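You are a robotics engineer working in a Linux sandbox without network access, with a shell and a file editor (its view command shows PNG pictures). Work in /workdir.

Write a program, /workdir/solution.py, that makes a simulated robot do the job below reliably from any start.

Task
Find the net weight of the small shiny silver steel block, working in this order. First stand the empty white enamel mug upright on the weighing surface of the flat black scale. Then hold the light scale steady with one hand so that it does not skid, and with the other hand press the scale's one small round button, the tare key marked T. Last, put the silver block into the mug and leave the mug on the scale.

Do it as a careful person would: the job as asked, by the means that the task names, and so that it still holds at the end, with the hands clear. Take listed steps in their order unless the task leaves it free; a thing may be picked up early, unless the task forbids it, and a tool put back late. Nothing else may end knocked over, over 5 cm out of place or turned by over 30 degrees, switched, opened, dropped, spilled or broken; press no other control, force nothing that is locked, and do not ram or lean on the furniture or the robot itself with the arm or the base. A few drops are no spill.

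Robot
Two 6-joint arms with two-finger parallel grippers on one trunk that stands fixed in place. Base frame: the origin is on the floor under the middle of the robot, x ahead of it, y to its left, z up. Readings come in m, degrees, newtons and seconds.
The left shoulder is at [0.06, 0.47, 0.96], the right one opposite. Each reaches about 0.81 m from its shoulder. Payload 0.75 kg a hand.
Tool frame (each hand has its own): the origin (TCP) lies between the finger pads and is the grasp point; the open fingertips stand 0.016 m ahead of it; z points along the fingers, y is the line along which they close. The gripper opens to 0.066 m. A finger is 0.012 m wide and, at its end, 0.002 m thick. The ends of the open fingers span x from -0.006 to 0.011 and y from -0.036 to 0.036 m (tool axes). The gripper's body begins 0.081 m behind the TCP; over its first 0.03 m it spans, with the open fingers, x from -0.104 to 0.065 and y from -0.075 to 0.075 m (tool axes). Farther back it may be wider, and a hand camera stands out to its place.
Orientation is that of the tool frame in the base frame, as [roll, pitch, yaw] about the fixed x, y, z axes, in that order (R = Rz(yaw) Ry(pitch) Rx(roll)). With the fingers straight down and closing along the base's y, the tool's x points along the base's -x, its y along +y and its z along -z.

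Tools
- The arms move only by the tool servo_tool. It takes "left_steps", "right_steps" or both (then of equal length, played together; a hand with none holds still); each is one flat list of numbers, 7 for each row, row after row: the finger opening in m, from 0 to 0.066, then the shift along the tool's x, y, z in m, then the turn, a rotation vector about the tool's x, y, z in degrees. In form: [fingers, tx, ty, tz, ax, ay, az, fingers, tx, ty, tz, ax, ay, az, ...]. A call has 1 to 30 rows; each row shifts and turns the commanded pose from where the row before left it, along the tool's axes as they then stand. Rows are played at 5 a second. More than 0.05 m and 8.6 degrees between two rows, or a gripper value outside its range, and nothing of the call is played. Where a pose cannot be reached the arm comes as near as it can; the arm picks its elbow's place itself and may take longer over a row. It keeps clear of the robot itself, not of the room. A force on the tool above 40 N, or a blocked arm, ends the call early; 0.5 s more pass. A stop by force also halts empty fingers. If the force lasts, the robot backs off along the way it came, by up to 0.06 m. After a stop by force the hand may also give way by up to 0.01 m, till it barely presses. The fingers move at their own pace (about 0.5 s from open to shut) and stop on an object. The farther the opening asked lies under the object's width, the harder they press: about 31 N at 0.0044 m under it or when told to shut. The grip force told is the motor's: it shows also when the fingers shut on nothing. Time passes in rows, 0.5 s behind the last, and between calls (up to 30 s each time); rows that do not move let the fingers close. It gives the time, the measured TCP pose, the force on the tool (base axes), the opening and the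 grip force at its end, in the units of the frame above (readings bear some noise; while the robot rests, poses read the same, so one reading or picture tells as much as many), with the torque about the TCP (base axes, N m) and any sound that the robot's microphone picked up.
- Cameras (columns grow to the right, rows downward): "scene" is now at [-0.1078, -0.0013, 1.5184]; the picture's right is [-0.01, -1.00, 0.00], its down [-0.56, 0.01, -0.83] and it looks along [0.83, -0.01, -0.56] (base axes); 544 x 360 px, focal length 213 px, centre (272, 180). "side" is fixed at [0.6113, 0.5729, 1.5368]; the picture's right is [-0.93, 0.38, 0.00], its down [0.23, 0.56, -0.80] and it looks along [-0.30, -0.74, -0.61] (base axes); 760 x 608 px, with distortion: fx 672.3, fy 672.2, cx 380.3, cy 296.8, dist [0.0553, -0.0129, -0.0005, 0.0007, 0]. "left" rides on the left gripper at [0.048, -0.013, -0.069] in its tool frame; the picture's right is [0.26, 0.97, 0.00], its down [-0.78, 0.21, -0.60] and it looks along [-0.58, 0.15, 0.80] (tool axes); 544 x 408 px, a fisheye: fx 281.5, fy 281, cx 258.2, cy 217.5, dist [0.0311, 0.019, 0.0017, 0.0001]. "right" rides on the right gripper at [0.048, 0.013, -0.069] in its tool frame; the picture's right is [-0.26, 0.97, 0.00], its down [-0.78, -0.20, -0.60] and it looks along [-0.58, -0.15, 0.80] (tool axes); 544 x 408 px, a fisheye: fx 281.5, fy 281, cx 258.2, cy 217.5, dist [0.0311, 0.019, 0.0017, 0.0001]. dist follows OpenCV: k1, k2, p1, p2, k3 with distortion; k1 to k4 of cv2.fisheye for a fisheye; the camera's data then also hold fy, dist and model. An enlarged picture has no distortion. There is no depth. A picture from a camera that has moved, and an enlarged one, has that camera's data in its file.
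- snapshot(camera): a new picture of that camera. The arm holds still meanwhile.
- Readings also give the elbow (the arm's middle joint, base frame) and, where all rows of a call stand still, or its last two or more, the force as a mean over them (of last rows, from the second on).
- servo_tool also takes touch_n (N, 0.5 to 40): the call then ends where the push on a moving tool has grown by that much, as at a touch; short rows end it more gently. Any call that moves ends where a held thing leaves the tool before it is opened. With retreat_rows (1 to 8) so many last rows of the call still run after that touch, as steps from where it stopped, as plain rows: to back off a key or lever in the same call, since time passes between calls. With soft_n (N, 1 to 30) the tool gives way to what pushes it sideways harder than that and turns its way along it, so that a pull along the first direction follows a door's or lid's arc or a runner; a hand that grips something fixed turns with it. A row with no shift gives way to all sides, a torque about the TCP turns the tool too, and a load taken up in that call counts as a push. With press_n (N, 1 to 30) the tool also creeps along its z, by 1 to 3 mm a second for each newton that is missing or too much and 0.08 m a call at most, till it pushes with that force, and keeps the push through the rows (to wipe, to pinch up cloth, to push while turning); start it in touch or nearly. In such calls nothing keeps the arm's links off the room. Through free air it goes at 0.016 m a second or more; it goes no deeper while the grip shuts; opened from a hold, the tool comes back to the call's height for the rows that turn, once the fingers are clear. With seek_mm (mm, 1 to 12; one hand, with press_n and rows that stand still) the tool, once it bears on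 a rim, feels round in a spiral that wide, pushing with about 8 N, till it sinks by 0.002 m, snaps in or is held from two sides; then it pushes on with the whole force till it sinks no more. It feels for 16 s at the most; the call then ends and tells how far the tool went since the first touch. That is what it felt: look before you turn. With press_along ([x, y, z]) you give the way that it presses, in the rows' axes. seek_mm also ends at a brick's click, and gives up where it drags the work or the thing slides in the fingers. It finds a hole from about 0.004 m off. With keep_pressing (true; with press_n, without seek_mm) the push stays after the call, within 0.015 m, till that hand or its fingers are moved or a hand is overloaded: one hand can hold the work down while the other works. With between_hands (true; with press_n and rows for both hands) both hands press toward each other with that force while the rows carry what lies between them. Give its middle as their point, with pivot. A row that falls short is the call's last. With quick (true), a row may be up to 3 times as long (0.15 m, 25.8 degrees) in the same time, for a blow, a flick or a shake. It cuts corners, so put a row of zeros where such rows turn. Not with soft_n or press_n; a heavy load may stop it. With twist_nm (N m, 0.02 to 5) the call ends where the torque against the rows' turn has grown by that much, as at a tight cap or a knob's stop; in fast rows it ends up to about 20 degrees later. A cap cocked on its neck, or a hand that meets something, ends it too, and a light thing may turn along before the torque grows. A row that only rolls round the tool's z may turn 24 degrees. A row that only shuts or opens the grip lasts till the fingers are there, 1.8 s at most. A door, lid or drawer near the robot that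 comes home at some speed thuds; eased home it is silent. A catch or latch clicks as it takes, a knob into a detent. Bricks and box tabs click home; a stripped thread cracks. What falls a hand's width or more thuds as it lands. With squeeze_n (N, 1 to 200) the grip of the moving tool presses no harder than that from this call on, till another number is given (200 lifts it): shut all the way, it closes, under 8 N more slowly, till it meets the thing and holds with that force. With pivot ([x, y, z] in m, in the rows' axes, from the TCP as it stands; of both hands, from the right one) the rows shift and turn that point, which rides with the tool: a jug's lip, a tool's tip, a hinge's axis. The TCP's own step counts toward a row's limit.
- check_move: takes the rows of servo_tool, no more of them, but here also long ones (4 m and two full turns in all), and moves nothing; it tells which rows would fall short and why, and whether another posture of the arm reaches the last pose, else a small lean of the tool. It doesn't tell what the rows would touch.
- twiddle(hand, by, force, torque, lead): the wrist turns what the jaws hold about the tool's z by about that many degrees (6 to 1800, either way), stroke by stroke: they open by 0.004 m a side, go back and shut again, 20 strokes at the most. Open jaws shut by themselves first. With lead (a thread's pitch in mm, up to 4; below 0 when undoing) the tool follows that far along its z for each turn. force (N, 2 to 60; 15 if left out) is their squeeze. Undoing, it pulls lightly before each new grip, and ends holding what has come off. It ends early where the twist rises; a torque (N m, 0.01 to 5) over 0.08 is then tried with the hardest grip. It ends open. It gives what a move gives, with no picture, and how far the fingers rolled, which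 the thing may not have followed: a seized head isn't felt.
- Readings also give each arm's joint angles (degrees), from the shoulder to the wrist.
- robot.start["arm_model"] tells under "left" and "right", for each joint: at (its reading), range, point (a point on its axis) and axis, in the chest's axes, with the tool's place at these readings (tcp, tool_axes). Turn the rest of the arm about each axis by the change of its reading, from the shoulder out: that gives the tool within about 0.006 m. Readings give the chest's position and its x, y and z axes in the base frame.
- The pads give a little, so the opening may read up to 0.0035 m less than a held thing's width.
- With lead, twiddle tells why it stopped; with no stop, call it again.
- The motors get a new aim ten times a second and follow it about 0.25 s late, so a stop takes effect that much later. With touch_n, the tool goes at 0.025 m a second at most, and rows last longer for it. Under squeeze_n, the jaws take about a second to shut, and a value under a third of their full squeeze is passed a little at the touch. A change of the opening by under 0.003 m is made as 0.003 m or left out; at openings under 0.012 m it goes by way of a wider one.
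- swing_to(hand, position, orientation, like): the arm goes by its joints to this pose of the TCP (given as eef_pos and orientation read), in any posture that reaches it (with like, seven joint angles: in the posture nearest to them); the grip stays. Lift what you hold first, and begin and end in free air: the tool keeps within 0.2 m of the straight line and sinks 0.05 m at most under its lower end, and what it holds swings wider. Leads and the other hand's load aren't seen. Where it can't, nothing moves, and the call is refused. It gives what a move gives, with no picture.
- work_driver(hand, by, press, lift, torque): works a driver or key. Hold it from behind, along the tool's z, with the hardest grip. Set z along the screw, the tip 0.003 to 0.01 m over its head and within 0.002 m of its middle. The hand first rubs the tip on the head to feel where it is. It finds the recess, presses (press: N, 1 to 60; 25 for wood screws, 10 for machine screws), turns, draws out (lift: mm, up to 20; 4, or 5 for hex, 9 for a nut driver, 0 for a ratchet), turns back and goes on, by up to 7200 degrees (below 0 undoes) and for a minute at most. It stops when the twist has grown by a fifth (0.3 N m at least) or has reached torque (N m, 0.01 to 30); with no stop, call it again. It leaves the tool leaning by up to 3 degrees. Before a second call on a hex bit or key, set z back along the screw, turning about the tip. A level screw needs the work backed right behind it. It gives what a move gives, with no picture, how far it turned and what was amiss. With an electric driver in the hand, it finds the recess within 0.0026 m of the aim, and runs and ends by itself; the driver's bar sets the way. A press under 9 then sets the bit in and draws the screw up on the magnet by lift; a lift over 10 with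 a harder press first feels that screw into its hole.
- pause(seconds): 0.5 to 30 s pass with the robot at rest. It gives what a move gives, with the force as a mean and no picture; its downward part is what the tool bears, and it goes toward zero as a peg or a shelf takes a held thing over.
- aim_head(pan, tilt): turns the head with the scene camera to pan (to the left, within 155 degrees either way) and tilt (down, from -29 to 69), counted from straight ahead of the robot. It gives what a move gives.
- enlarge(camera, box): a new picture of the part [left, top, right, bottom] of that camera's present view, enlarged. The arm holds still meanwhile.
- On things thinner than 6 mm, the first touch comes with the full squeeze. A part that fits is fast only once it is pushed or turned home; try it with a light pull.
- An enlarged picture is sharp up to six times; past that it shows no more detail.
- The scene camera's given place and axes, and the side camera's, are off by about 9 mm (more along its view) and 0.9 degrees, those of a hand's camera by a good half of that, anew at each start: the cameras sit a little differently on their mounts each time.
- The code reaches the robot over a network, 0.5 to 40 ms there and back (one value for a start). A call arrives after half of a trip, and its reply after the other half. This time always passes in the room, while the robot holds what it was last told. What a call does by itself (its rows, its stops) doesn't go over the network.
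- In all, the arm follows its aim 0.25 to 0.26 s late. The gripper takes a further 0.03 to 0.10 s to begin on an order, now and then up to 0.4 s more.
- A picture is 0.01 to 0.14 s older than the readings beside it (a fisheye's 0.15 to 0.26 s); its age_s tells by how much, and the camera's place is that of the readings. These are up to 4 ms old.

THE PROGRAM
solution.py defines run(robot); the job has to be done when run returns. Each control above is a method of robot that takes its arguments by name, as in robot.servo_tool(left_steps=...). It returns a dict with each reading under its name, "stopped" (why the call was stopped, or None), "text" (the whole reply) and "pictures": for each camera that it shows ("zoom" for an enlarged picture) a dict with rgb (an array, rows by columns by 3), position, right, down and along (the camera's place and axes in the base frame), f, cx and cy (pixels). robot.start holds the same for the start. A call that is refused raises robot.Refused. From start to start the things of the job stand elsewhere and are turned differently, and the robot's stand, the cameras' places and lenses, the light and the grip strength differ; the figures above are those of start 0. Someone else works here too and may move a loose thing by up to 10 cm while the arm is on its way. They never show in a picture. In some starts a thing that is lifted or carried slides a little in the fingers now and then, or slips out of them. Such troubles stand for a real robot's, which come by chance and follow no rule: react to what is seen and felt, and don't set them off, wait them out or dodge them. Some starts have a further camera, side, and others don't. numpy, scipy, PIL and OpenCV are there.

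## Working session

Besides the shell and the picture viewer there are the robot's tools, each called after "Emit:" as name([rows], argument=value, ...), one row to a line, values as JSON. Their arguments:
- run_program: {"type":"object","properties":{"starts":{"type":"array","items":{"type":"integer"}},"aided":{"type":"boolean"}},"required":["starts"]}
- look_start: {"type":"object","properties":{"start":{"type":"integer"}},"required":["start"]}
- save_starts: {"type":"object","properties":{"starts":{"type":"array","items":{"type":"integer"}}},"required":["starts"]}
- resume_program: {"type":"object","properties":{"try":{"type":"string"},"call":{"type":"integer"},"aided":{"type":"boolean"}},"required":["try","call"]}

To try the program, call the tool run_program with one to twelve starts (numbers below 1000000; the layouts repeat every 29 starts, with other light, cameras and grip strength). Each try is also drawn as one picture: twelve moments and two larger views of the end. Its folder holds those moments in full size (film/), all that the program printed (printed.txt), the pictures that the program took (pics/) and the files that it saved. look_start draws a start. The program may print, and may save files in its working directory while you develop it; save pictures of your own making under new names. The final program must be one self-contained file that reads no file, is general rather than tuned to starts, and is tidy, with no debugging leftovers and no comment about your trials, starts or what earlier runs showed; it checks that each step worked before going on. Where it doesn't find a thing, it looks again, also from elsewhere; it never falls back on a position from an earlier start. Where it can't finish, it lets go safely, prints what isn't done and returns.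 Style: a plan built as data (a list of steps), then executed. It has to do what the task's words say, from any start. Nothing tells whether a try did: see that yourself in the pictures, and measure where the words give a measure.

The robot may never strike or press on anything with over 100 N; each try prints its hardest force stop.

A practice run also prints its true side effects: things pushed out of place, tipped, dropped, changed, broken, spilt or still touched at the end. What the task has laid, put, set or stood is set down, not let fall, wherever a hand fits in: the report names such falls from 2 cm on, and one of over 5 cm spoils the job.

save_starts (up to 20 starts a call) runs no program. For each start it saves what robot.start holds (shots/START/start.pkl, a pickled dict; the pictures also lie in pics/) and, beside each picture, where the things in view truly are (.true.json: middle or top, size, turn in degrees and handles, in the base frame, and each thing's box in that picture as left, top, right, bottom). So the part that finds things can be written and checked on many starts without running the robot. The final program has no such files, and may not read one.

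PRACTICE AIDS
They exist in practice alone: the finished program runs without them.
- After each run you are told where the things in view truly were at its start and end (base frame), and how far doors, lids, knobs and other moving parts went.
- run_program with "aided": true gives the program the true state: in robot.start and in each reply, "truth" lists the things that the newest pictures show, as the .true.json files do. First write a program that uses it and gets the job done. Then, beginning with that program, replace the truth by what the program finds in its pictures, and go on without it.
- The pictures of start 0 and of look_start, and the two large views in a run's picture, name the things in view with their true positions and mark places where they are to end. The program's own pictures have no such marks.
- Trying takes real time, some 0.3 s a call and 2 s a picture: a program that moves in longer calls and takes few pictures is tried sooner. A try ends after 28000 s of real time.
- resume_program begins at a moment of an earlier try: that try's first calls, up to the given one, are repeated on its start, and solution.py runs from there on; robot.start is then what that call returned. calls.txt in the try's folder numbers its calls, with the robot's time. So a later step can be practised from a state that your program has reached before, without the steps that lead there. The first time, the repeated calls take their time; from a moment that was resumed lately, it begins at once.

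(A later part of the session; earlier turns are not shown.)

```bash
cd /workdir && cat src/p3_bench.py
```

```text
# ------------------------------------------------------------------------------------------- bench

HOVER, MUG_HOVER = 0.045, 0.08
GRID_STEP = 0.01
GRID = BENCH_Z * UP + lattice(*(np.arange(*span, GRID_STEP) for span in ((0.2, 0.85), (-0.55, 0.6), (0, 0.3))))

Choice = namedtuple("Choice", "cost index")


def least(costs, count):
    """The indices of the least finite costs, that many at most."""
    return np.argsort(costs)[:min(count, np.isfinite(costs).sum())]


class Bench:
    """What is known of the things on the bench, as the hand that last looked at the scale sees it."""

    def __init__(self):
        self.poses, self.kinds = {}, {"scale": SCALE, "mug": MUG}
        self.end_evidence = 0.0
        self.grid_corner = GRID[0, 0, 0]
        self.to_clutter = self.to_bare_edge = np.ones(GRID.shape[:3])

    @property
    def z(self):
        return self.poses["scale"].p[2] - SCALE_SIZE[2] if "scale" in self.poses else BENCH_Z

    def shift(self, by):
        self.poses = {name: pose.shifted(by) for name, pose in self.poses.items()}
        self.grid_corner = self.grid_corner + by

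    def without(self, name):
        rest = copy(self)
        rest.poses = {other: pose for other, pose in self.poses.items() if other != name}
        return rest

    def on_scale(self, places):
        return (np.abs(self.poses["scale"].inverse()(places)[..., :2]) < SCALE_SIZE[:2] / 2).all(axis=-1)

    def ground(self, place):
        """The height of what a thing at this place stands on."""
        return self.z + SCALE_SIZE[2] * self.on_scale(place)

    def masked(self, view, *names):
        """A copy of the view that leaves out these things."""
        view = view.copy()
        for name in self.poses.keys() & names:
            outline, height = self.kinds[name].edges[0], self.kinds[name].size[2]
            top = self.poses[name](outline.points + 0.004 * outline.outward)
            view.hide(np.vstack([top + 0.003 * UP, top - height * self.poses[name].R[:, 2]]))
            if name == "mug":
                view.hide(self.poses[name](box_points((0.04, -0.013, -0.07), (0.08, 0.013, -0.005))))
        return view

    def hide_overhang(self, view):
        """Leaves out the parts of the scale's outline that have no bare top beside them."""
        outline = SCALE.edges[0]
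        beside = self.poses["scale"](outline.points + 0.008 * outline.outward)
        for point in beside[self.lookup(self.to_bare_edge, beside) == 0]:
            view.hide(point + 0.015 * CORNERS)

    def right_way_round(self, view, scale):
        """The scale's pose with the display at the end that this and all earlier pictures speak for."""
        ends = [scale, scale * level((0, 0, 0), np.pi)]
        if "scale" in self.poses and np.cos(scale.yaw - self.poses["scale"].yaw) < 0:
            ends.reverse()
        total = self.end_evidence + display_evidence(view, ends[0]) - display_evidence(view, ends[1])
        self.end_evidence = abs(total)
        return ends[int(total < 0)]

    def map_clutter(self, view):
        """Takes as clutter whatever could stand, from the bench up, behind the bulky things in the view."""
        mark_bench(view)
        cells = GRID.reshape(len(GRID), -1, 3)
        bulky, bare = (view.at(name, cells).reshape(GRID.shape[:3]) > 0.5 for name in ("bulky", "bare"))
        standing = np.cumprod(bulky, axis=2).astype(bool)
        standing[-1, -1] = True
        self.grid_corner = GRID[0, 0, 0]
        self.to_clutter = GRID_STEP * distance_transform_edt(~standing)
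        self.to_bare_edge = GRID_STEP * distance_transform_edt(bare[:, :, :1])

    def lookup(self, table, points):
        cells = np.moveaxis((points - self.grid_corner) / GRID_STEP, -1, 0)
        return map_coordinates(table, cells, order=1, mode="nearest")

    def clutter_gap(self, points):
        return self.lookup(self.to_clutter, points)

    def distances(self, points):
        """How far the points are from each of the things."""
        found = {"bench": points[..., 2] - self.z}
        for name, pose in self.poses.items():
            local, size = pose.inverse()(points), self.kinds[name].size
            if name == "mug":
                found["mug"] = np.hypot(np.maximum(apart(local, 0) - MUG_OUTER, 0), np.maximum(local[..., 2], 0))
                found["handle"] = box_distance(local, (0.059, 0, -0.038), np.array([0.017, 0.009, 0.03]))
            else:
                found[name] = box_distance(local, -UP * size[2] / 2, size / 2)
        return found

    def blindness(self, cameras, target):
        """The cost of the mug standing between each camera and the target."""
        if target is None or "mug" not in self.poses or apart(self.poses["mug"].p, target) < MUG_OUTER:
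            return 0
        return 5 * np.maximum(1 - self.distances(np.linspace(target, cameras, 12))["mug"].min(axis=0) / 0.03, 0)

    def crowding(self, arm, poses, opening, touched=(), other=None, doubt=0.0):
        """The cost of how near the arm comes to things, which may lie off by doubt, in the poses and on its way."""
        stages = (poses, backed_off(poses, HOVER), arm.within_reach(poses.shifted(0.09 * UP), EASY_REACH))
        fingers, rest = map(np.hstack, zip(*(arm.shape(stage, opening) for stage in stages)))
        cost = np.zeros(len(poses.p))
        for points, comfort, exempt in ((fingers, 0.012, ("bench", *touched)), (rest, 0.025, ())):
            for name, distance in self.distances(points).items():
                if name not in exempt:
                    room = comfort / 2 if name == "bench" else comfort
                    cost += 5 * ramp(distance.min(axis=1) - doubt, room, room / 7)
            overlap = np.maximum(1 - self.clutter_gap(points) / (comfort + 0.015), 0) ** 2
            cost += 6 * overlap.max(axis=1) + 30 * overlap.mean(axis=1)
            if other is not None:
                gap = cKDTree(other).query(points, distance_upper_bound=0.08)[0].min(axis=1)
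                cost += 4 * ramp(gap.clip(0, 1), 0.07, 0.025)
        return cost

    def cheapest(self, arm, poses, cost, opening, hover=HOVER, watch=None, **surroundings):
        """The pose with the least sum of the given cost, the arm's strain, its camera's blindness and its crowding."""
        cost = cost + arm.effort(poses, hover) + self.blindness(backed_off(poses, hover)(arm.mount.pose.p), watch)
        order = least(cost, len(cost))
        best = Choice(np.inf, 0)
        for first in range(0, len(order), 150):
            chunk = order[first:first + 150]
            if cost[chunk[0]] >= best.cost:
                break
            total = cost[chunk] + self.crowding(arm, poses[chunk], opening, **surroundings)
            best = min(best, Choice(total.min(), chunk[total.argmin()]))
        return best


# ---------------------------------------------------------------------------------------- planning

HEADINGS = np.arange(0, 360, 10) * DEG
RELEASE_PLAY = 0.006
LAST_RESORT = 20  # a move that costs this much is made only if a hand-over doesn't help
SLIM = 0.03  # stands for the opening of fingers that come down shut
LEANING_REACH = 0.75  # from the shoulder to the fingertips, as seen from above
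MARGIN_SPOTS = box_points(SCALE_MARGIN - [0.012, 0.011, 0], SCALE_MARGIN + [0.012, 0.011, 0], (3, 3, 1))

# Grips are tool poses in the frame of the thing that they hold. A move's goal is a tool pose in the frame of
# the scale, or of the mug where the block goes into it. Holds, presses and pushes are in the scale's frame too.
Grips = namedtuple("Grips", "poses widths opening cost")
Move = namedtuple("Move", "cost arm grip width opening goal")
Tare = namedtuple("Tare", "cost holder hold pinched presser press")
Push = namedtuple("Push", "cost start way")


def plan_view(bench, arm, target, distance, shunned):
    """A pose from which the hand's camera sees the target steeply, and not as from the shunned places; or None."""
    heading, pitch, slant, farther = combinations(HEADINGS[::2], np.arange(-20, 61, 10) * DEG,
                                                  np.array([15, 22, 29]) * DEG, [1, 1.25, 1.6, 2.1])
    sight = np.column_stack([-np.sin(slant), 0 * slant, np.cos(slant)])
    poses = anchored(attitude(heading, pitch), arm.mount.pose.p + sight * distance * farther[:, None], target)
    sides = unit(poses(arm.mount.pose.p) - target)
    cost = 8 * ramp(angle_between(sides, UP), 0, 75 * DEG) + 1.5 * (farther - 1)
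    cost += ramp(poses.p[:, 2], target[2] + 0.08, target[2] + 0.04)
    for place in shunned:
        cost += 12 * np.maximum(1 - angle_between(sides, unit(place - target)) / (40 * DEG), 0)
    choice = bench.cheapest(arm, poses, cost, WIDE, hover=0, watch=target, doubt=0.02)
    return poses[choice.index] if choice.cost < np.inf else None


def rim_grips():
    """Pinches of the mug's wall, with the part of the fingers below the rim centred on the tangent.

    The most slanted ones reach farthest, but take less of the wall.
    """
    heading, pitch, side = combinations(HEADINGS, np.array([-24, -12, 0, 12, 22, 30, 37, 50]) * DEG, [1, -1])
    R, far = attitude(heading, pitch), pitch > 40 * DEG
    depth = np.where(far, 0.016, 0.022)[:, None]
    tips = 0.04 * side[:, None] * R[..., 1] + (depth * np.tan(pitch)[:, None] - 0.0024) * ray(heading) - depth * UP
    return Grips(anchored(R, TIP, tips), np.full(len(R), 0.006), 0.044, (pitch / (30 * DEG)) ** 2 + LAST_RESORT * far)


def block_grips(size):
    """Grips across the block; slanted ones let it hang lower than the fingers later on."""
    quarter, pitch = combinations(np.arange(4), np.array([-40, -25, 0, 25, 38, 50]) * DEG)
    heading, slant = quarter * np.pi / 2, np.sin(pitch)
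    tips = -0.004 * slant[:, None] * ray(heading) + (0.005 * np.abs(slant) - 0.012)[:, None] * UP
    widths, opening = size[1 - quarter % 2], min(size[1] + 0.028, WIDE)
    return Grips(anchored(attitude(heading, pitch), TIP, tips), widths, opening, 60 * (widths - size[1]))


def usable_grips(bench, arm, name):
    """The grips by which the arm can take a thing, with all that they cost."""
    grips = rim_grips() if name == "mug" else block_grips(bench.kinds[name].size)
    poses = bench.poses[name] * grips.poses
    cost = grips.cost + arm.effort(poses, HOVER)
    usable = np.isfinite(cost)
    if usable.any():
        touched = [name, "scale"] if bench.on_scale(bench.poses[name].p) else [name]
        cost[usable] += bench.crowding(arm, poses[usable], grips.opening, touched)
    usable = np.isfinite(cost)
    return Grips(grips.poses[usable], grips.widths[usable], grips.opening, cost[usable])


def plan_move(bench, arm, name, spots, spot_cost, taker=None):
    """The best way for the arm to take a thing and stand it on one of the spots.

    The mug's handle is kept out of the way; the block is left oblique to its taker, who then has the most grips.
    """
    grips = usable_grips(bench, arm, name)
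    slants = grips.poses.R[:, 2, 0].round(2)
    shortlist = [i for slant in np.unique(slants) for i in least(np.where(slants == slant, grips.cost, np.inf), 6)]
    grip, spot, yaw = combinations(shortlist, least(spot_cost, 30), HEADINGS)
    if not len(grip):
        return Move(np.inf, arm, *[None] * 4)
    R = turn(UP * yaw[:, None])
    tops = spots[spot] + UP * bench.kinds[name].size[2]
    goals = Pose(tops + (R @ grips.poses.p[grip][..., None])[..., 0], R @ grips.poses.R[grip])
    cost, rest = grips.cost[grip] + spot_cost[spot], bench.without(name)
    if name == "mug":
        handles = tops + 0.075 * ray(yaw) - 0.05 * UP
        cost += 2 * ramp(apart(handles, bench.poses["scale"](SCALE_KEY)), 0.12, 0)
        cost += 3 * ramp(np.minimum(rest.clutter_gap(handles), 0.03), 0.03, -0.001)
    else:
        cost += 3 * np.cos(2 * (yaw - bearing(tops - taker.shoulder))) ** 2
    cost, i = rest.cheapest(arm, goals, cost, grips.opening)
    goal = bench.poses["scale"].inverse() * goals[i]
    return Move(cost, arm, grips.poses[grip[i]], grips.widths[grip[i]], grips.opening, goal)


def plan_mug_to_pan(bench, arm):
    """The mug goes near the middle of the pan, drawn away from the key if a hand has to reach past it."""
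    scale, away = bench.poses["scale"], unit((SCALE_PAN - SCALE_KEY) * [1, 1, 0])
    radius, angle = combinations([0, 0.01, 0.018], bearing(away) + np.arange(0, 360, 45) * DEG)
    offsets = np.unique(radius[:, None] * ray(angle), axis=0)
    to_key, to_pan = min((apart(scale(SCALE_KEY), at), apart(scale(SCALE_PAN), at)) for at in SHOULDERS.values())
    ideal = 0.018 * away * (to_key > to_pan + 0.03)
    return plan_move(bench, arm, "mug", scale(SCALE_PAN + offsets), 1.5 * (apart(offsets, ideal) / 0.019) ** 2)


def plan_hand_over(bench, arm, name, taker):
    """A move of the thing to a free spot where the other arm reaches it well; the mug may wait on the scale."""
    spots = GRID[::2, ::2, 0].reshape(-1, 3) - GRID[0, 0, 0] + bench.grid_corner
    radius = bench.kinds[name].size[0] / 2
    cost = 3 * ramp(bench.lookup(bench.to_bare_edge, spots) - radius, 0.04, 0.0)
    for other, distance in bench.without(name).distances(spots + 0.01 * UP).items():
        if other != "bench":
            cost += 3 * ramp(distance - radius, 0.04, 0.012)
    if name == "mug":
        local = box_points([-0.036, -0.055, 0], [0.036, 0.061, 0], (5, 7, 1))
        spots = np.vstack([spots, bench.poses["scale"](local)])
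        cost = np.append(cost, 1 + ramp(apart(local, SCALE_KEY) - radius, 0.05, 0.025))
    cost += 2.4 * ramp(apart(spots, arm.shoulder), 0.5, 0.72) + 8 * ramp(apart(spots, taker.shoulder), 0.55, 0.7)
    cost += ramp(apart(spots, bench.poses[name].p), 0.04, 0.02)
    return plan_move(bench, arm, name, spots, cost, taker)


def lowest_fit(grip, width, size, pitch):
    """The tool's place, from the middle of the rim, that brings a held block lowest into the mug at heading nil."""
    R = attitude(0.0, pitch)
    fingers = finger_points(width + RELEASE_PLAY, 50).reshape(-1, 3) @ R.T
    block = grip.inverse()(box_points(-size / [2, 2, 1], size * [0.5, 0.5, 0])) @ R.T
    way_out = backed_off(Pose(R=R), 1).p
    for rim in np.arange(block[:, 2].min() + MUG_DEPTH - 0.004, block[:, 2].mean(), -0.002):
        inside = np.vstack([fingers[fingers[:, 2] < rim], block])
        entering = inside + np.maximum(rim - inside[:, 2:], 0) * way_out / way_out[2]
        middle, radius = cv2.minEnclosingCircle(np.vstack([inside, entering])[:, :2].astype(np.float32))
        if radius < MUG_INNER - 0.0015:
            return -np.array([*middle, rim]), MUG_DEPTH - rim + block[:, 2].mean() - BLOCK_SIZES[0][2] / 2
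    return 0 * UP, np.inf


def plan_block_to_mug(bench, arm):
    """The grip on the block and the pose in the mug that leave it the least way to fall."""
    grips, pitches = usable_grips(bench, arm, "block"), np.arange(-32, 41, 8) * DEG
    if not len(grips.cost):
        return Move(np.inf, arm, *[None] * 4)
    fits = [lowest_fit(grip, width, bench.kinds["block"].size, pitch)
            for grip, width in zip(grips.poses, grips.widths) for pitch in pitches]
    grip, pitch, heading = combinations(np.arange(len(grips.cost)), pitches, HEADINGS)
    places, falls = (np.repeat(values, len(HEADINGS), axis=0) for values in zip(*fits))
    places = (turn(UP * heading[:, None]) @ places[..., None])[..., 0]
    goals = Pose(bench.poses["mug"].p + places, attitude(heading, pitch))
    cost = grips.cost[grip] + 15 * ramp(falls, 0.015, 0.0735) + LAST_RESORT * (falls > 0.052)
    cost, i = bench.without("block").cheapest(arm, goals, cost, 0.03, hover=MUG_HOVER, touched=["mug"])
    goal = bench.poses["mug"].inverse() * goals[i]
    return Move(cost, arm, grips.poses[grip[i]], grips.widths[grip[i]], grips.opening, goal)


def fingertip_poses(points, banks):
    """Poses with the lowest edge of the shut fingers at each of the points, and the cost of their lean."""
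    pitches = np.array([-30, -20, -10, 0, 10, 20, 30, 38, 45, 51, 56, 60]) * DEG
    point, heading, pitch, bank = combinations(np.arange(len(points)), HEADINGS, pitches, banks)
    R = attitude(heading, pitch, bank)
    edges = TIP + np.clip(pitch / (10 * DEG), -1, 1)[:, None] * [0.005, 0, 0]
    return anchored(R, edges, points[point]), 3 * ramp(angle_between(R[..., 2], -UP), 0, 62 * DEG), points[point]


def margin_holds():
    """Fingertips pressed on the margin beside the display, where nothing is weighed, grouped by their lean."""
    poses, cost, points = fingertip_poses(MARGIN_SPOTS, [0])
    cost += ramp(apart(points, SCALE_MARGIN), 0, 0.017)
    sector = np.round(bearing(poses.R[..., 2]) / (45 * DEG)) % 8
    return [(poses[sector == k], cost[sector == k], False) for k in range(8)]


def corner_holds():
    """Pinches across each corner of the scale's plate; they are less firm, but do not weigh on it either."""
    skew, pitch = combinations(np.arange(-20, 21, 5) * DEG, np.arange(0, 57, 8) * DEG)
    cut = ray(45 * DEG - skew)
    d = (0.011 - 0.01 * np.sin(pitch)) / (np.cos(pitch) + 0.379 * np.sin(pitch))
    touch = np.column_stack([-0.0014 - 0.379 * d, 0 * d, TIP[2] - d])
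    cost = 5 + 2 * (skew / (20 * DEG)) ** 2 + (pitch / (50 * DEG)) ** 2
    return [(anchored(attitude(bearing(-signs * cut[:, [1, 0, 2]]), pitch), touch,
                      signs * (SCALE_SIZE / 2 - 0.001 - 0.0235 * cut) - 0.002 * UP), cost, True) for signs in CORNERS]


def plan_tare(bench, holder, presser):
    """The best way for one hand to hold the scale and for the other to get at the key."""
    scale = bench.poses["scale"]
    at_key = {"watch": scale(SCALE_KEY), "touched": ["scale"]}
    presses, press_cost, _ = fingertip_poses(SCALE_KEY[None], np.arange(-30, 31, 15) * DEG)
    alone = bench.cheapest(presser, scale * presses, press_cost, SLIM, **at_key).cost
    best = Tare(np.inf, holder, None, False, presser, None)
    for holds, cost, pinched in margin_holds() + corner_holds():
        opening = WIDE if pinched else SLIM
        if cost.min() + alone < best.cost:
            hold = bench.cheapest(holder, scale * holds, cost, opening, touched=["scale"])
            if hold.cost + alone < best.cost:
                other = np.vstack(holder.shape(scale * holds[hold.index], opening))
                press = bench.cheapest(presser, scale * presses, press_cost, SLIM, other=other, **at_key)
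                total = hold.cost + press.cost
                if total < best.cost:
                    best = Tare(total, holder, holds[hold.index], pinched, presser, presses[press.index])
    return best


def way_into_reach(bench, arm):
    """The way from the nearest place where the arm could hold or press the scale to the end of its reach."""
    places = bench.poses["scale"](np.vstack([SCALE_KEY, MARGIN_SPOTS, CORNERS * (SCALE_SIZE / 2 - 0.015)]))
    nearest = places[apart(places, arm.shoulder).argmin()]
    return apart(nearest, arm.shoulder) - LEANING_REACH, ray(bearing(arm.shoulder - nearest))


def plan_push(bench, arm, taker):
    """A short push on the middle of one of the scale's sides that brings it within the taker's reach."""
    scale, (lack, direction) = bench.poses["scale"], way_into_reach(bench, taker)
    rest, best = bench.without("scale"), Push(np.inf, None, None)
    for inward in ray(np.arange(4) * 90 * DEG):
        gain = direction @ scale.R @ inward
        if gain > 0.5:
            way = inward * np.clip(lack / gain + 0.015, 0.01, 0.04)
            outline = scale(SCALE.edges[0].points + way - 0.005 * UP)
            room = min(distance.min() for distance in rest.distances(outline).values())
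            poses, cost, _ = fingertip_poses((-inward * (SCALE_SIZE / 2 + 0.022) - 0.012 * UP)[None], [0])
            cost += 10 * (1 - gain) + 5 * ramp(room, 0.008, 0) + 5 * ramp(rest.clutter_gap(outline).min(), 0.01, -0.005)
            choice = bench.cheapest(arm, scale * poses, cost, 0.0)
            if choice.cost < best.cost:
                start = poses[choice.index]
                gap = bench.distances((scale * start)(finger_points(0.0, 40).reshape(-1, 3)))["scale"].min()
                best = Push(choice.cost, start, way + gap * inward)
    return best
```

```bash
cd /workdir && cat src/p2_arm.py
```

```text
# -------------------------------------------------------------------------------------------- arms

SHOULDERS = {"left": np.array([0.06, 0.47, 0.96]), "right": np.array([0.06, -0.47, 0.96])}
UPPER_ARM, FOREARM, HAND = 0.3059, 0.30, 0.20
EASY_REACH, FULL_REACH = 0.572, 0.600  # from the shoulder to the wrist
FULL_BEND = 123 * DEG
WIDE, FULL_SQUEEZE = 0.066, 200
TIP = np.array([0.0035, 0.0, 0.016])
TRAVEL_Z = 1.06
RIGHT_HAND = np.vstack([
    box_points((-0.019, -0.075, -0.102), (0.019, 0.075, -0.075), (2, 9, 2)),     # the fingers' rail
    box_points((0.044, 0.005, -0.094), (0.064, 0.025, -0.075)),                  # the camera
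    box_points((-0.112, -0.025, -0.14), (-0.035, 0.025, -0.092), (4, 3, 2)),     # the bracket opposite it
    box_points((-0.035, -0.035, -0.23), (0.035, 0.035, -0.11), (3, 3, 4))])      # the wrist
HAND_BODIES = {"left": RIGHT_HAND * [1, -1, 1], "right": RIGHT_HAND}

# Angles run from the base's swing over shoulder, elbow, forearm twist and wrist bend to the tool's roll.
Posture = namedtuple("Posture", "angles wrist elbow axes stretch")


def ramp(value, easy, limit):
    """A cost that is nil up to easy, one at the limit and endless past it."""
    part = (value - easy) / (limit - easy)
    return np.where(part > 1, np.inf, np.maximum(part, 0) ** 2)


def attitude(heading, pitch=0.0, bank=0.0):
    """Tool axes with the fingers down and the camera behind them, then leaned ahead and aside."""
    angles = np.stack(np.broadcast_arrays(heading, -pitch, bank), axis=-1)
    return Rotation.from_euler("ZYX", angles).as_matrix() * [-1, 1, -1]


def finger_points(opening, count=10):
    """Points on the edges of the two fingers, in the tool frame."""
    d = 0.07 * np.linspace(0, 1, count) ** 1.3
    front, back, thickness = 0.0085 + 0.198 * d, -0.0014 - 0.379 * d, 0.0014 + np.minimum(0.445 * d, 0.03)
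    edges = [(front, 0), (back, 0.108 * d), (front, thickness), (back, thickness)]
    return np.array([np.vstack([np.column_stack(np.broadcast_arrays(x, s * (opening / 2 + y), TIP[2] - d))
                                for x, y in edges]) for s in (1, -1)])


def backed_off(pose, distance):
    """The pose that far back on the way in, which runs between the vertical and the fingers."""
    return pose.shifted(distance * unit(UP - pose.R[..., 2]))


class Arm:
    """One arm. Its readings come from the motors, so poses are corrected by the joint offsets learnt from pictures."""

    def __init__(self, robot, side):
        self.robot, self.side, self.shoulder = robot, side, SHOULDERS[side]
        self.clicks = 0
        self.take(robot.start)
        self.aim, self.opening, self.squeeze = self.reading, self.width, FULL_SQUEEZE
        self.offsets, self.doubt = np.zeros(5), np.diag(np.array([0.7, 2.5, 2, 2, 3]) * DEG) ** 2
        picture = robot.start["pictures"][side]
        self.mount = Fit(self.reading.inverse() * camera_of(picture), 0, 0, None)
        self.calibrate(picture)
        self.home = Pose(self.shoulder + [0.19, 0, 0.2], attitude(0.0))

    def take(self, reply):
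        angles = Rotation.from_euler("xyz", reply[self.side + "_orientation"], degrees=True)
        self.reading, self.width = Pose(reply[self.side + "_eef_pos"], angles.as_matrix()), reply[self.side + "_width"]
        self.clicks += "click" in reply["text"].partition("heard")[2]

    # The model; it takes one pose or a stack of them.

    def posture(self, pose):
        wrist = pose.p - HAND * pose.R[..., 2]
        span = wrist - self.shoulder
        stretch = np.linalg.norm(span, axis=-1)
        fold = np.arccos(np.clip((stretch ** 2 - UPPER_ARM ** 2 - FOREARM ** 2) / (2 * UPPER_ARM * FOREARM), -1, 1))
        lean = angle_between(unit(span), UP) - np.arctan2(FOREARM * np.sin(fold), UPPER_ARM + FOREARM * np.cos(fold))
        forearm = Rotation.from_euler("ZY", np.stack([bearing(span), lean + fold], axis=-1)).as_matrix()
        hand = np.swapaxes(forearm, -1, -2) @ pose.R
        angles = [bearing(span), lean, fold, bearing(hand[..., 2]), angle_between(hand[..., 2], UP),
                  np.arctan2(hand[..., 2, 1], -hand[..., 2, 0])]
        hinge = unit(np.cross(forearm[..., 2], pose.R[..., 2]))
        axes = np.stack(np.broadcast_arrays(UP, forearm[..., 1], forearm[..., 2], hinge, pose.R[..., 2]), axis=-1)
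        return Posture(np.stack(angles, axis=-1), wrist, wrist - FOREARM * forearm[..., 2], axes, stretch)

    def pose_at(self, angles):
        swing, lean, fold, *hand = angles
        upper, forearm = (Rotation.from_euler("ZY", [swing, pitch]).as_matrix() for pitch in (lean, lean + fold))
        R = forearm @ Rotation.from_euler("ZYZ", hand).as_matrix()
        return Pose(self.shoulder + UPPER_ARM * upper[:, 2] + FOREARM * forearm[:, 2] + HAND * R[:, 2], R)

    @property
    def pose(self):
        return Pose(self.reading.p, turn(self.posture(self.reading).axes @ self.offsets) @ self.reading.R)

    @property
    def camera(self):
        return self.pose * self.mount.pose

    def command_for(self, pose):
        return Pose(pose.p, turn(-self.posture(pose).axes @ self.offsets) @ pose.R)

    def neutral(self, place):
        return attitude(bearing(place - self.shoulder))

    def deflection(self, pose):
        """The turn from the attitude in which the wrist is not twisted; paths are straight in it."""
        return turn_of(np.swapaxes(self.neutral(pose.p), -1, -2) @ pose.R)

    def within_reach(self, pose, reach=FULL_REACH):
        span = pose.p - HAND * pose.R[..., 2] - self.shoulder
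        flat = span * [1, 1, 0]
        excess = np.linalg.norm(flat, axis=-1) - np.sqrt(np.maximum(reach ** 2 - span[..., 2] ** 2, 0.01))
        return pose.shifted(-unit(flat) * np.maximum(excess, 0)[..., None])

    def within_bend(self, pose):
        joints = self.posture(pose)
        R = turn(-joints.axes[..., 3] * np.maximum(joints.angles[..., 4:5] - FULL_BEND, 0)) @ pose.R
        return Pose(joints.wrist + HAND * R[..., 2], R)

    def outstretched(self, pose):
        return self.posture(pose).stretch > EASY_REACH - 0.027

    def strain(self, pose):
        """How near the pose is to the ends of the joints' ranges."""
        command = self.command_for(pose)
        joints = self.posture(command)
        twist, bend, roll = np.abs(np.moveaxis(joints.angles[..., 3:], -1, 0)) / DEG
        roll = np.maximum(roll, np.linalg.norm(self.deflection(command), axis=-1) / DEG)
        return (2 * ramp(joints.stretch, 0.53, FULL_REACH) + 6 * ramp(joints.stretch, EASY_REACH, FULL_REACH - 0.002)
                + ramp(joints.stretch, 0.32, 0.2) + ramp(bend, 105, 122) + ramp(bend, 30, 10)
                + ramp(twist, 40, 100) + ramp(roll, 90, 165))

    def effort(self, pose, hover):
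        """The strain in the pose and on the way in to it."""
        return 0.7 * self.strain(pose) + 0.5 * self.strain(backed_off(pose, hover))

    def shape(self, pose, opening):
        """Points on the fingers, and on the rest of the hand and the forearm."""
        joints = self.posture(pose)
        line = np.moveaxis(np.linspace(joints.wrist, joints.elbow, 7), 0, -2)
        forearm = [line + 0.035 * side[..., None, :] for side in (UP, -UP, joints.axes[..., 1], -joints.axes[..., 1])]
        rest = np.concatenate([pose(HAND_BODIES[self.side]), *forearm], axis=-2)
        return pose(finger_points(opening).reshape(-1, 3)), rest

    # Looking.

    def calibrate(self, picture):
        if self.width > WIDE - 0.002 and self.mount.share < 0.9:
            self.mount = max(self.mount, fit_mount(picture, self.mount.pose, self.width), key=lambda f: f.count)

    def view(self):
        self.take(self.robot.pause(seconds=0.5))
        picture = self.robot.snapshot(camera=self.side)["pictures"][self.side]
        self.calibrate(picture)
        view = View(picture, self.camera)
        for finger in finger_points(self.width):
            view.hide(self.pose(finger))
        return view

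    def lean_doubt(self):
        axes = self.posture(self.reading).axes
        return np.sqrt(np.diag(axes @ self.doubt @ axes.T)[:2].max()) + 0.3 * DEG

    def learn_lean(self, seen, yaw):
        """Updates the joint offsets from the fit of a level thing of known yaw; slanted sights count less."""
        axes = self.posture(self.reading).axes
        slant = np.sin(angle_between(unit(self.camera.p - seen.pose.p), UP))
        noise = 2 * seen.covariance[3:, 3:] + np.diag(np.array([0.3, 0.3, 1.5]) * DEG + 1.5 * DEG * slant ** 2) ** 2
        gain = self.doubt @ axes.T @ np.linalg.inv(axes @ self.doubt @ axes.T + noise)
        self.offsets += gain @ turn_of(turn(UP * yaw) @ seen.pose.R.T)
        self.doubt -= gain @ axes @ self.doubt

    # Moving.

    def between(self, start, goal, pace):
        """Commands from start to goal, at most pace and 7 degrees apart."""
        def at(parts):
            places = start.p + parts[:, None] * (goal.p - start.p)
            turns = self.deflection(start) + parts[:, None] * (self.deflection(goal) - self.deflection(start))
            reach = np.interp(parts, [0, 1], [self.posture(end).stretch for end in (start, goal)])
            poses = Pose(places, self.neutral(places) @ turn(turns))
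            return self.within_bend(self.within_reach(poses, np.maximum(reach, EASY_REACH)))

        parts = np.linspace(0, 1, 101)
        fine = at(parts)
        moves = np.linalg.norm(np.diff(fine.p, axis=0), axis=1) / pace
        turns = np.linalg.norm(turn_of(fine.R[1:] @ np.swapaxes(fine.R[:-1], 1, 2)), axis=1) / (7 * DEG)
        effort = np.cumsum([0, *np.maximum(moves, turns) + 1e-9])
        return list(at(np.interp(np.linspace(0, effort[-1], int(effort[-1]) + 2)[1:], effort, parts)))

    def joint_by_joint(self, goal):
        """Commands to the goal in which the shoulder and the elbow first both lift and then both lower."""
        start = self.posture(self.aim)
        now, end = start.angles[1:3], self.posture(goal).angles[1:3]
        top, slack = np.minimum(now, end), np.array([2, 0.7]) * DEG
        stations, commands = [now, now - slack, top - slack, top, end], []
        for first, last in zip(stations, stations[1:]):
            for joints in [*np.linspace(first, last, int(np.abs(last - first).max() / DEG) + 2)[1:], last, last]:
                wrist = self.posture(self.pose_at([start.angles[0], *joints, *start.angles[3:]])).wrist
                commands.append(self.aim.shifted(wrist - start.wrist))
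        return commands + self.between(commands[-1], goal, 0.02)

    def play(self, commands, **options):
        """Plays the commands.

        Where the shoulder and the elbow of an outstretched arm turn against each other, their friction can read as
        an overload; the arm then goes on joint by joint.
        """
        stops = 0
        while commands:
            batch, rows = commands[:30], []
            for before, command in zip([self.aim, *batch], batch):
                step = before.inverse() * command
                rows += [np.clip(self.opening, 0, WIDE), *step.p, *turn_of(step.R) / DEG]
            reply = self.robot.servo_tool(**{self.side + "_steps": [float(v) for v in rows]}, **options)
            self.take(reply)
            fell_short = "out of reach" in reply["text"] and batch[-1] is not self.aim
            if not (reply["stopped"] or fell_short):
                self.aim, commands = batch[-1], commands[30:]
                continue
            self.aim, stops, by_force = self.reading, stops + 1, "force" in (reply["stopped"] or "")
            if by_force or fell_short:
                self.swing(self.within_bend(self.reading.shifted(0.012 * UP)), reply[self.side + "_joint angles"])
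            if stops > 2 or not (by_force and self.outstretched(self.reading)):
                raise Setback(f"the {self.side} arm was stopped: {reply['stopped'] or 'out of reach'}")
            nearest = np.argmin([np.linalg.norm(command.p - self.aim.p) for command in batch])
            goal, *rest = list(dropwhile(self.outstretched, commands[nearest + 1:])) or commands[-1:]
            commands = self.joint_by_joint(goal) + rest

    def swing(self, command, like):
        """Sets the command outright; after a stop it is known only roughly, as the arm has sagged since."""
        angles = Rotation.from_matrix(command.R).as_euler("xyz", degrees=True).tolist()
        self.take(self.robot.swing_to(hand=self.side, position=command.p.tolist(), orientation=angles, like=like))
        self.aim = command

    def go(self, *stations, pace=0.04):
        """Moves the command through the stations, with a short halt at each so as not to cut corners."""
        commands = []
        for station in stations:
            commands += commands[-1:] * 2 + self.between((commands or [self.aim])[-1], station, pace)
        self.play(commands)

    def raised(self, pose):
        lowest = min(points[:, 2].min() for points in self.shape(pose, WIDE))
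        return self.within_reach(pose.shifted(UP * max(TRAVEL_Z - lowest, 0)), EASY_REACH)

    def travel(self, goal, opening=None, pace=0.04):
        """Goes up, across above everything and down to the goal."""
        self.opening = self.opening if opening is None else opening
        self.go(self.raised(self.aim), self.raised(self.command_for(goal)), pace=pace)
        self.nudge(goal, pace)

    def nudge(self, goal, pace=0.012):
        """Moves to a near goal, allowing for how each soft joint trails its command in the way that it has to turn."""
        goal = self.within_reach(self.command_for(goal))
        wanted, now, aimed = (self.posture(pose).angles for pose in (goal, self.reading, self.aim))
        lag, lever = aimed - now, apart(self.reading.p, self.shoulder)
        forward = np.maximum(lag, np.array([0.1, -0.5, 0, 0.1, 0.1, 0.1]) * DEG)
        backward = np.minimum(lag, np.array([-0.1, -3.3 * lever, -0.7, -0.1, -0.2, -0.1]) * DEG)
        lag = np.select([wanted - now > 0.1 * DEG, wanted - now < -0.1 * DEG], [forward, backward], lag)
        taut = self.between(self.aim, self.pose_at(now + lag), 0.04)
        self.play(taut + self.between(taut[-1], self.pose_at(wanted + lag), pace))

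    def settle(self):
        """Centres the command in the play of the joints' friction, so that the arm does not creep."""
        lag = np.array([0, -0.2 - 2 * apart(self.reading.p, self.shoulder), -0.4, 0, 0, 0]) * DEG
        self.go(self.pose_at(self.posture(self.reading).angles + lag))

    @property
    def bearing_on(self):
        """How far the hand is above its command; it hangs below it unless something bears it."""
        return self.reading.p[2] - self.aim.p[2]

    def height_over(self, goal):
        return (self.pose(TIP) - goal(TIP))[2]

    def approach(self, goal, stages=(0.025, 0.01, 0.003, 0)):
        """Creeps down to the goal until it is there or touches something; returns the height that it lacks."""
        climb = (backed_off(goal, 1).p - goal.p)[2]
        for stage in stages:
            for _ in range(2 if stage else 5):
                way = self.height_over(goal) / climb
                station = backed_off(goal, np.clip(way, -0.003, stage or max(way - 0.004, 0)))
                if np.linalg.norm(station(TIP) - self.pose(TIP)) < 0.0015 + 0.25 * stage or self.bearing_on > 0.003:
                    break
                self.nudge(station)
        return self.height_over(goal)

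    def press(self, goal, depth, until_click=False):
        """Goes down on the goal in small steps until the command lies that deep under the hand; tells of a click."""
        clicks, height = self.clicks, np.inf
        for _ in range(20):
            if self.bearing_on > depth or (until_click and self.clicks > clicks):
                return self.clicks > clicks
            sinking, height = self.height_over(goal) < height - 0.0015, self.height_over(goal)
            if height < -0.011:
                break
            aside = (goal(TIP) - self.pose(TIP)) * [1, 1, 0] * (sinking and self.bearing_on < 0)
            self.nudge(self.pose.shifted(unit(aside) * max(np.linalg.norm(aside) - 0.002, 0) - 0.003 * UP), pace=0.002)
        raise Setback(f"the {self.side} hand found nothing to press on")

    def grip(self, opening, squeeze=FULL_SQUEEZE):
        options = {} if squeeze == self.squeeze else {"squeeze_n": squeeze}
        self.opening, self.squeeze = opening, squeeze
        self.play([self.aim] * (3 if squeeze == FULL_SQUEEZE else 7), **options)

    def let_go(self):
        self.grip(min(self.width + 0.024, WIDE))

    @property
    def parked(self):
        return self.aim is self.home

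    def park(self):
        """Withdraws to beside the shoulder, where the head's view of the bench is free."""
        if self.parked:
            return
        if self.aim.p[2] < TRAVEL_Z + 0.05:
            self.nudge(backed_off(self.pose, 0.05))
            self.go(self.raised(self.aim))
            self.opening = WIDE
            self.go(self.home)
        self.swing(self.home, like=[0, 0, 0, 70, 0, 110, 0])
```

```bash
cd /workdir && cat nv; cat dev.py; cat drop.py; cat far.py; ls; ls runs 2>/dev/null | tail -30
```

```text
#!/bin/bash
# brief notes: nv RUN [from to] (with a range: everything)
if [ -z "$2" ]; then grep -E 'SURVEY|SETBACK|plan|grip|!!|MEASURE|REFUSED|Error|READ' $1/notes.txt | sed -E 's/ +/ /g; s/np.float64//; s/sag \[[^]]*\]//' | cut -c1-140
else awk -v a=$2 -v b=$3 '$1>=a && $1<=b' $1/notes.txt | sed -E 's/ +/ /g' | cut -c1-150; fi


# ======================================================================================= DEV ONLY
import pickle as _pk, time as _time, traceback as _tb
np.set_printoptions(precision=1, suppress=True, linewidth=200)
_T = {}; _LOG = []; _now = [0]
def _say(*a): open('notes.txt', 'a').write('%3d %5.1f ' % (len(_LOG), _now[0]) + ' '.join(str(v) for v in a) + '\n')
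def _things(r):
    t = r.get('truth') or []
    return {o['name']: o for o in (t['things'] if isinstance(t, dict) and 'things' in t else t)}
def _true(name):
    o = _T.get({'scale': 'parts scale', 'mug': 'enamel mug', 'block': 'steel spacer block'}[name])
    if not o: return None
    p = np.array(o['centre']) + UP * o['size'][2] / 2
    if name == 'mug': p = p - .016 * ray(o['yaw'] * DEG)
    return level(p, o['yaw'] * DEG)
class _Proxy:
    def __init__(s, r): s._r = r; s.start = r.start; s.Refused = r.Refused; _T.update(_things(r.start))
    def __getattr__(s, n):
        f = getattr(s._r, n)
        def g(**k):
            try: r = f(**k)
            except s._r.Refused as e: _say('REFUSED', n, e); raise
            _T.update(_things(r)); _now[0] = r.get('t', _now[0])
            keep = dict(r)
            if n not in ('snapshot', 'enlarge'): keep.pop('pictures', None)
            _LOG.append((n, '', k, keep))
            if r.get('stopped') or 'heard' in r.get('text', ''): _say('   !!', n, r.get('stopped'), r['text'].partition('heard')[2][:60].replace('\n', ' '))
            return r
        return g
def _wrap(cls, name, after):
    f = getattr(cls, name)
    def g(*a, **k):
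        out = f(*a, **k); after(out, *a, **k); return out
    setattr(cls, name, g)
def _desc(a, P):
    j = a.posture(P); return '%s[t%d r%d s%.3f]' % (a.side[0], angle_between(P.R[:, 2], -UP) / DEG, j.angles[5] / DEG, j.stretch)
def _errs(job):
    out = []
    for n, P in job.bench.poses.items():
        t = _true(n)
        if t is not None:
            m = 180 if n == 'block' else 360
            out += [n, (P.p - t.p) * 1e3, '%.1f' % (((P.yaw - t.yaw) / DEG + m / 2) % m - m / 2)]
        else: out += [n, P.p * 1e3]
    return out
_wrap(Arm, 'nudge', lambda o, a, goal, *x, **k: _say('     nudge', a.side[0], 'miss', (a.pose(TIP) - goal(TIP)) * 1e3, 'sag', (a.reading.p - a.aim.p) * 1e3, 'rot', turn_of(a.pose.R @ goal.R.T) / DEG, 'F', _LOG[-1][3][a.side + '_wrist_force'], 'w', a.width))
_wrap(Arm, 'travel', lambda o, a, goal, *x, **k: _say('   travel', _desc(a, goal), goal.p * 1e3, 'sag', (a.reading.p - a.aim.p) * 1e3, 'rot', turn_of(a.pose.R @ goal.R.T) / DEG))
_wrap(Arm, 'grip', lambda o, a, *x, **k: _say('   grip', a.side[0], x, 'w', a.width, _LOG[-1][3][a.side + '_gripper_force'], 'sag', (a.reading.p - a.aim.p) * 1e3))
_wrap(Arm, 'learn_lean', lambda o, a, seen, yaw: _say('     lean', a.side[0], 'seen', turn_of(turn(UP * yaw) @ seen.pose.R.T) / DEG, 'sd', np.sqrt(np.diag(seen.covariance)[3:]) / DEG, 'offs', a.offsets / DEG))
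_wrap(Job, 'survey', lambda o, j: _say('SURVEY', *_errs(j), 'end %.1f' % j.bench.end_evidence))
_wrap(Job, 'measure', lambda o, j, a, n, *x, **k: _say('  MEASURE', a.side[0], n, 'ok' if o else 'FAILED', *_errs(j)))
_wrap(Arm, 'press', lambda o, a, goal, *x, **k: _say('   READ press', a.side[0], o, 'miss', (a.pose(TIP) - goal(TIP)) * 1e3, 'bear %.1f' % (a.bearing_on * 1e3), 'F', _LOG[-1][3][a.side + '_wrist_force'], 'scale', _T and _true('scale').p * 1e3))
_wrap(Job, 'weigh', lambda o, j: _say('READ weigh', o, 'scale', _T and _true('scale').p * 1e3))
_wrap(Job, 'check_hold', lambda o, j, p: _say('   READ hold', p.pinched, 'w', p.holder.width, 'bear %.1f' % (p.holder.bearing_on * 1e3), 'scale', _T and _true('scale').p * 1e3))
_best_fit = best_fit
def best_fit(view, kind, poses, spread):
    kn = 'scale' if kind is SCALE else 'mug' if kind is MUG else 'block'
    poses = list(poses); f = _best_fit(view, kind, poses, spread)
    _LOG.append(('locate', kn, dict(camera=(view.camera.p, view.camera.R), poses=[(P.p, P.R) for P in poses], spread=spread, size=kind.size, clear=np.packbits(view.maps['clear'] > 0)), dict(points=None if not f else view.project(f.pose(np.vstack([e.points for e in kind.edges]))))))
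    _say('     locate', kn, f and '%.2f %d/%d sd %.1f' % (f.share, f.count, len(kind.edges[0].points), 1e3 * np.trace(f.covariance[:2, :2]) ** .5)); return f
_cp = Job.check_place
def _check_place(j, view, name, known):
    f = locate(view, j.bench.kinds[name], known, (0.11, 0.11))
    _say('   READ place', name, 'hand' if view.lens.get('model') == 'fisheye' else 'head', f and ('%.2f %d off %.0f' % (f.share, f.count, 1e3 * apart(f.pose.p, known))))
    return _cp(j, view, name, known)
Job.check_place = _check_place
_feasible = feasible
def feasible(plan, trouble):
    _say('  plan', type(plan).__name__, '%.1f' % plan.cost, *(['goal t%d' % (angle_between(plan.goal.R[:, 2], -UP) / DEG), 'grip t%d' % (angle_between(plan.grip.R[:, 2], -UP) / DEG)] if isinstance(plan, Move) and plan.cost < np.inf else [plan.holder.side, plan.pinched] if isinstance(plan, Tare) else []))
    return _feasible(plan, trouble)
_pick = Job.pick
def _pk2(j, name, plan):
    _say('  plan pick', name, '%.1f' % plan.cost, 'goal t%d' % (angle_between(plan.goal.R[:, 2], -UP) / DEG), 'grip t%d' % (angle_between(plan.grip.R[:, 2], -UP) / DEG)); return _pick(j, name, plan)
Job.pick = _pk2
_init = Setback.__init__
def _sb(s, *a): _init(s, *a); _say('SETBACK', *a)
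Setback.__init__ = _sb
_run = run
def run(robot):
    try: _run(_Proxy(robot))
    except Exception: _say(_tb.format_exc()); raise
    finally: _say('END'); _pk.dump(_LOG, open('log.pkl', 'wb'))


# dev: let the mug fall over the scale's edge (or the block) once
_deliver = Job.deliver; _dropped = []
def _drop(j):
    name, arm, move, origin = j.load
    b = j.bench; S = b.poses['scale']; goal = S * move.goal
    if name != 'mug' or _dropped or not b.on_scale((goal * move.grip.inverse()).p): return _deliver(j)
    _dropped.append(1); rng = np.random.default_rng(int(abs(origin.p[0]) * 1e6)); e = rng.uniform(.008, .035)
    way = j.low_way(origin, goal); fine = arm.between(way[0], way[-1], .003)
    mid = lambda P: (P * move.grip.inverse()).p
    at = next(P for P in fine if box_distance(S.inverse()(mid(P)) * [1, 1, 0], 0, SCALE_SIZE / 2) < e)
    if MODE == 'block' and 'block' in b.poses:
        B = b.poses['block'].p; at = min(fine, key=lambda P: apart(mid(P), B)); d = (B - mid(at)) * [1, 1, 0]
        at = at.shifted(d - unit(d) * rng.uniform(.03, .045))
    for P in [way[0], *arm.between(way[0], at, .02)[::-4][::-1], at]: arm.nudge(P, pace=.02)
    arm.let_go(); b.poses['mug'] = arm.pose * move.grip.inverse(); j.load = None
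    o = _T.get('enamel mug'); _say('DROP', '%.3f' % e, o)
    raise Setback('dev drop')
Job.deliver = _drop
MODE = 'block'
_wrap(Job, 'survey', lambda o, j: _say('READ mug tilt %.1f' % (angle_between(j.bench.poses['mug'].R[:, 2], UP) / DEG), j.bench.poses['mug'].p * 1e3))
_tare = Job.tare
def _stop(j): j.stand_back(); raise KeyboardInterrupt
Job.tare = _stop
_run2 = run
def run(robot):
    try: _run2(robot)
    except KeyboardInterrupt: print('dev: stop before tare')


# dev: first stand the mug far off the pan's middle with the far grip, then let the job go on
_rg, _pmp, _n = rim_grips, plan_mug_to_pan, []
def rim_grips():
    g = _rg(); far = g.cost >= LAST_RESORT
    return g if _n else g._replace(cost=np.where(far, g.cost - LAST_RESORT, g.cost + 15))
def plan_mug_to_pan(bench, arm):
    if _n: return _pmp(bench, arm)
    S = bench.poses['scale']; mid = S(SCALE_PAN); near = min(SHOULDERS.values(), key=lambda s: apart(s, mid))
    spots = mid + np.array([.06, .05, .04])[:, None] * ray(bearing(mid - near))
    return plan_move(bench, arm, 'mug', spots, np.array([0., 6, 12]))
def _dl(o, j):
    if j.bench.on_scale(j.bench.poses['mug'].p) and apart(j.bench.poses['mug'].p, j.bench.poses['scale'](SCALE_PAN)) > .035: _n.append(1)
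_wrap(Job, 'deliver', _dl)
def _cl(o, j, *a, **k):
    if j.load.name == 'mug':
        j.robot.snapshot(camera='scene'); m = _T['enamel mug']; _say('   HANG', m['centre'], m['tilt'], 'w', j.load.arm.width)
_wrap(Job, 'check_load', _cl)
b131.py
bc.py
bh.py
bias.py
bs.py
cal.py
counter
data.py
dev.py
disp.pkl
drop.py
drop2.py
drop3.py
ds.py
e1.py
e10.py
e2.py
e3.py
e4.py
e5.py
e6.py
e7.py
e8.py
e9.py
ed.py
el.py
ev.py
exp2.py
explib.py
far.py
fs2.py
fstat.py
gb.py
gi.py
gi2.py
gi3.py
hb.py
hb2.py
hb3.py
hb4.py
hb5.py
hm.py
hv.py
kin.py
lag.py
lagstat.py
layouts.png
lib.py
lv.py
mc.py
mk
mont.py
ms.py
ms2.py
ms3.py
ms4.py
ms5.py
ms6.py
ms7.py
ms8.py
mv.py
nv
o1.py
o2.py
o3.py
o4.py
o5.py
offs.npy
oh.py
old
pics
pv.py
rb.py
rd.py
replay.py
rf.py
rh.py
rp.py
runs
sc_collect.py
sc_reg.py
shots
sim.py
simall
sm
solution.py
src
start0
t1.py
t10.py
t11.py
t12.py
t13.py
t14.py
t15.py
t16.py
t17.py
t2.py
t20.py
t21.py
t22.py
t23.py
t24.py
t25.py
t26.py
t3.py
t30.py
t31.py
t32.py
t33.py
t34.py
t35.py
t4.py
t5.py
t6.py
t7.py
t8.py
t9.py
tr.py
truth.py
v0.py
v1.py
v2.py
v3.py
v4.py
v5.py
v6.py
v7.py
vcore.py
x1.py
zm.py
053_start1074
053_start1075
053_start1076
053_start1077
053_start1078
053_start1079
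053_start1080
053_start1081
053_start1082
053_start1083
054_start1060
054_start1064
054_start1069
054_start1072
054_start1075
054_start1081
055_start1084
055_start1085
055_start1086
055_start1087
055_start1088
055_start1089
055_start1090
055_start1091
055_start1092
055_start1093
055_start1094
055_start1104
056_start1091
057_start1091
```

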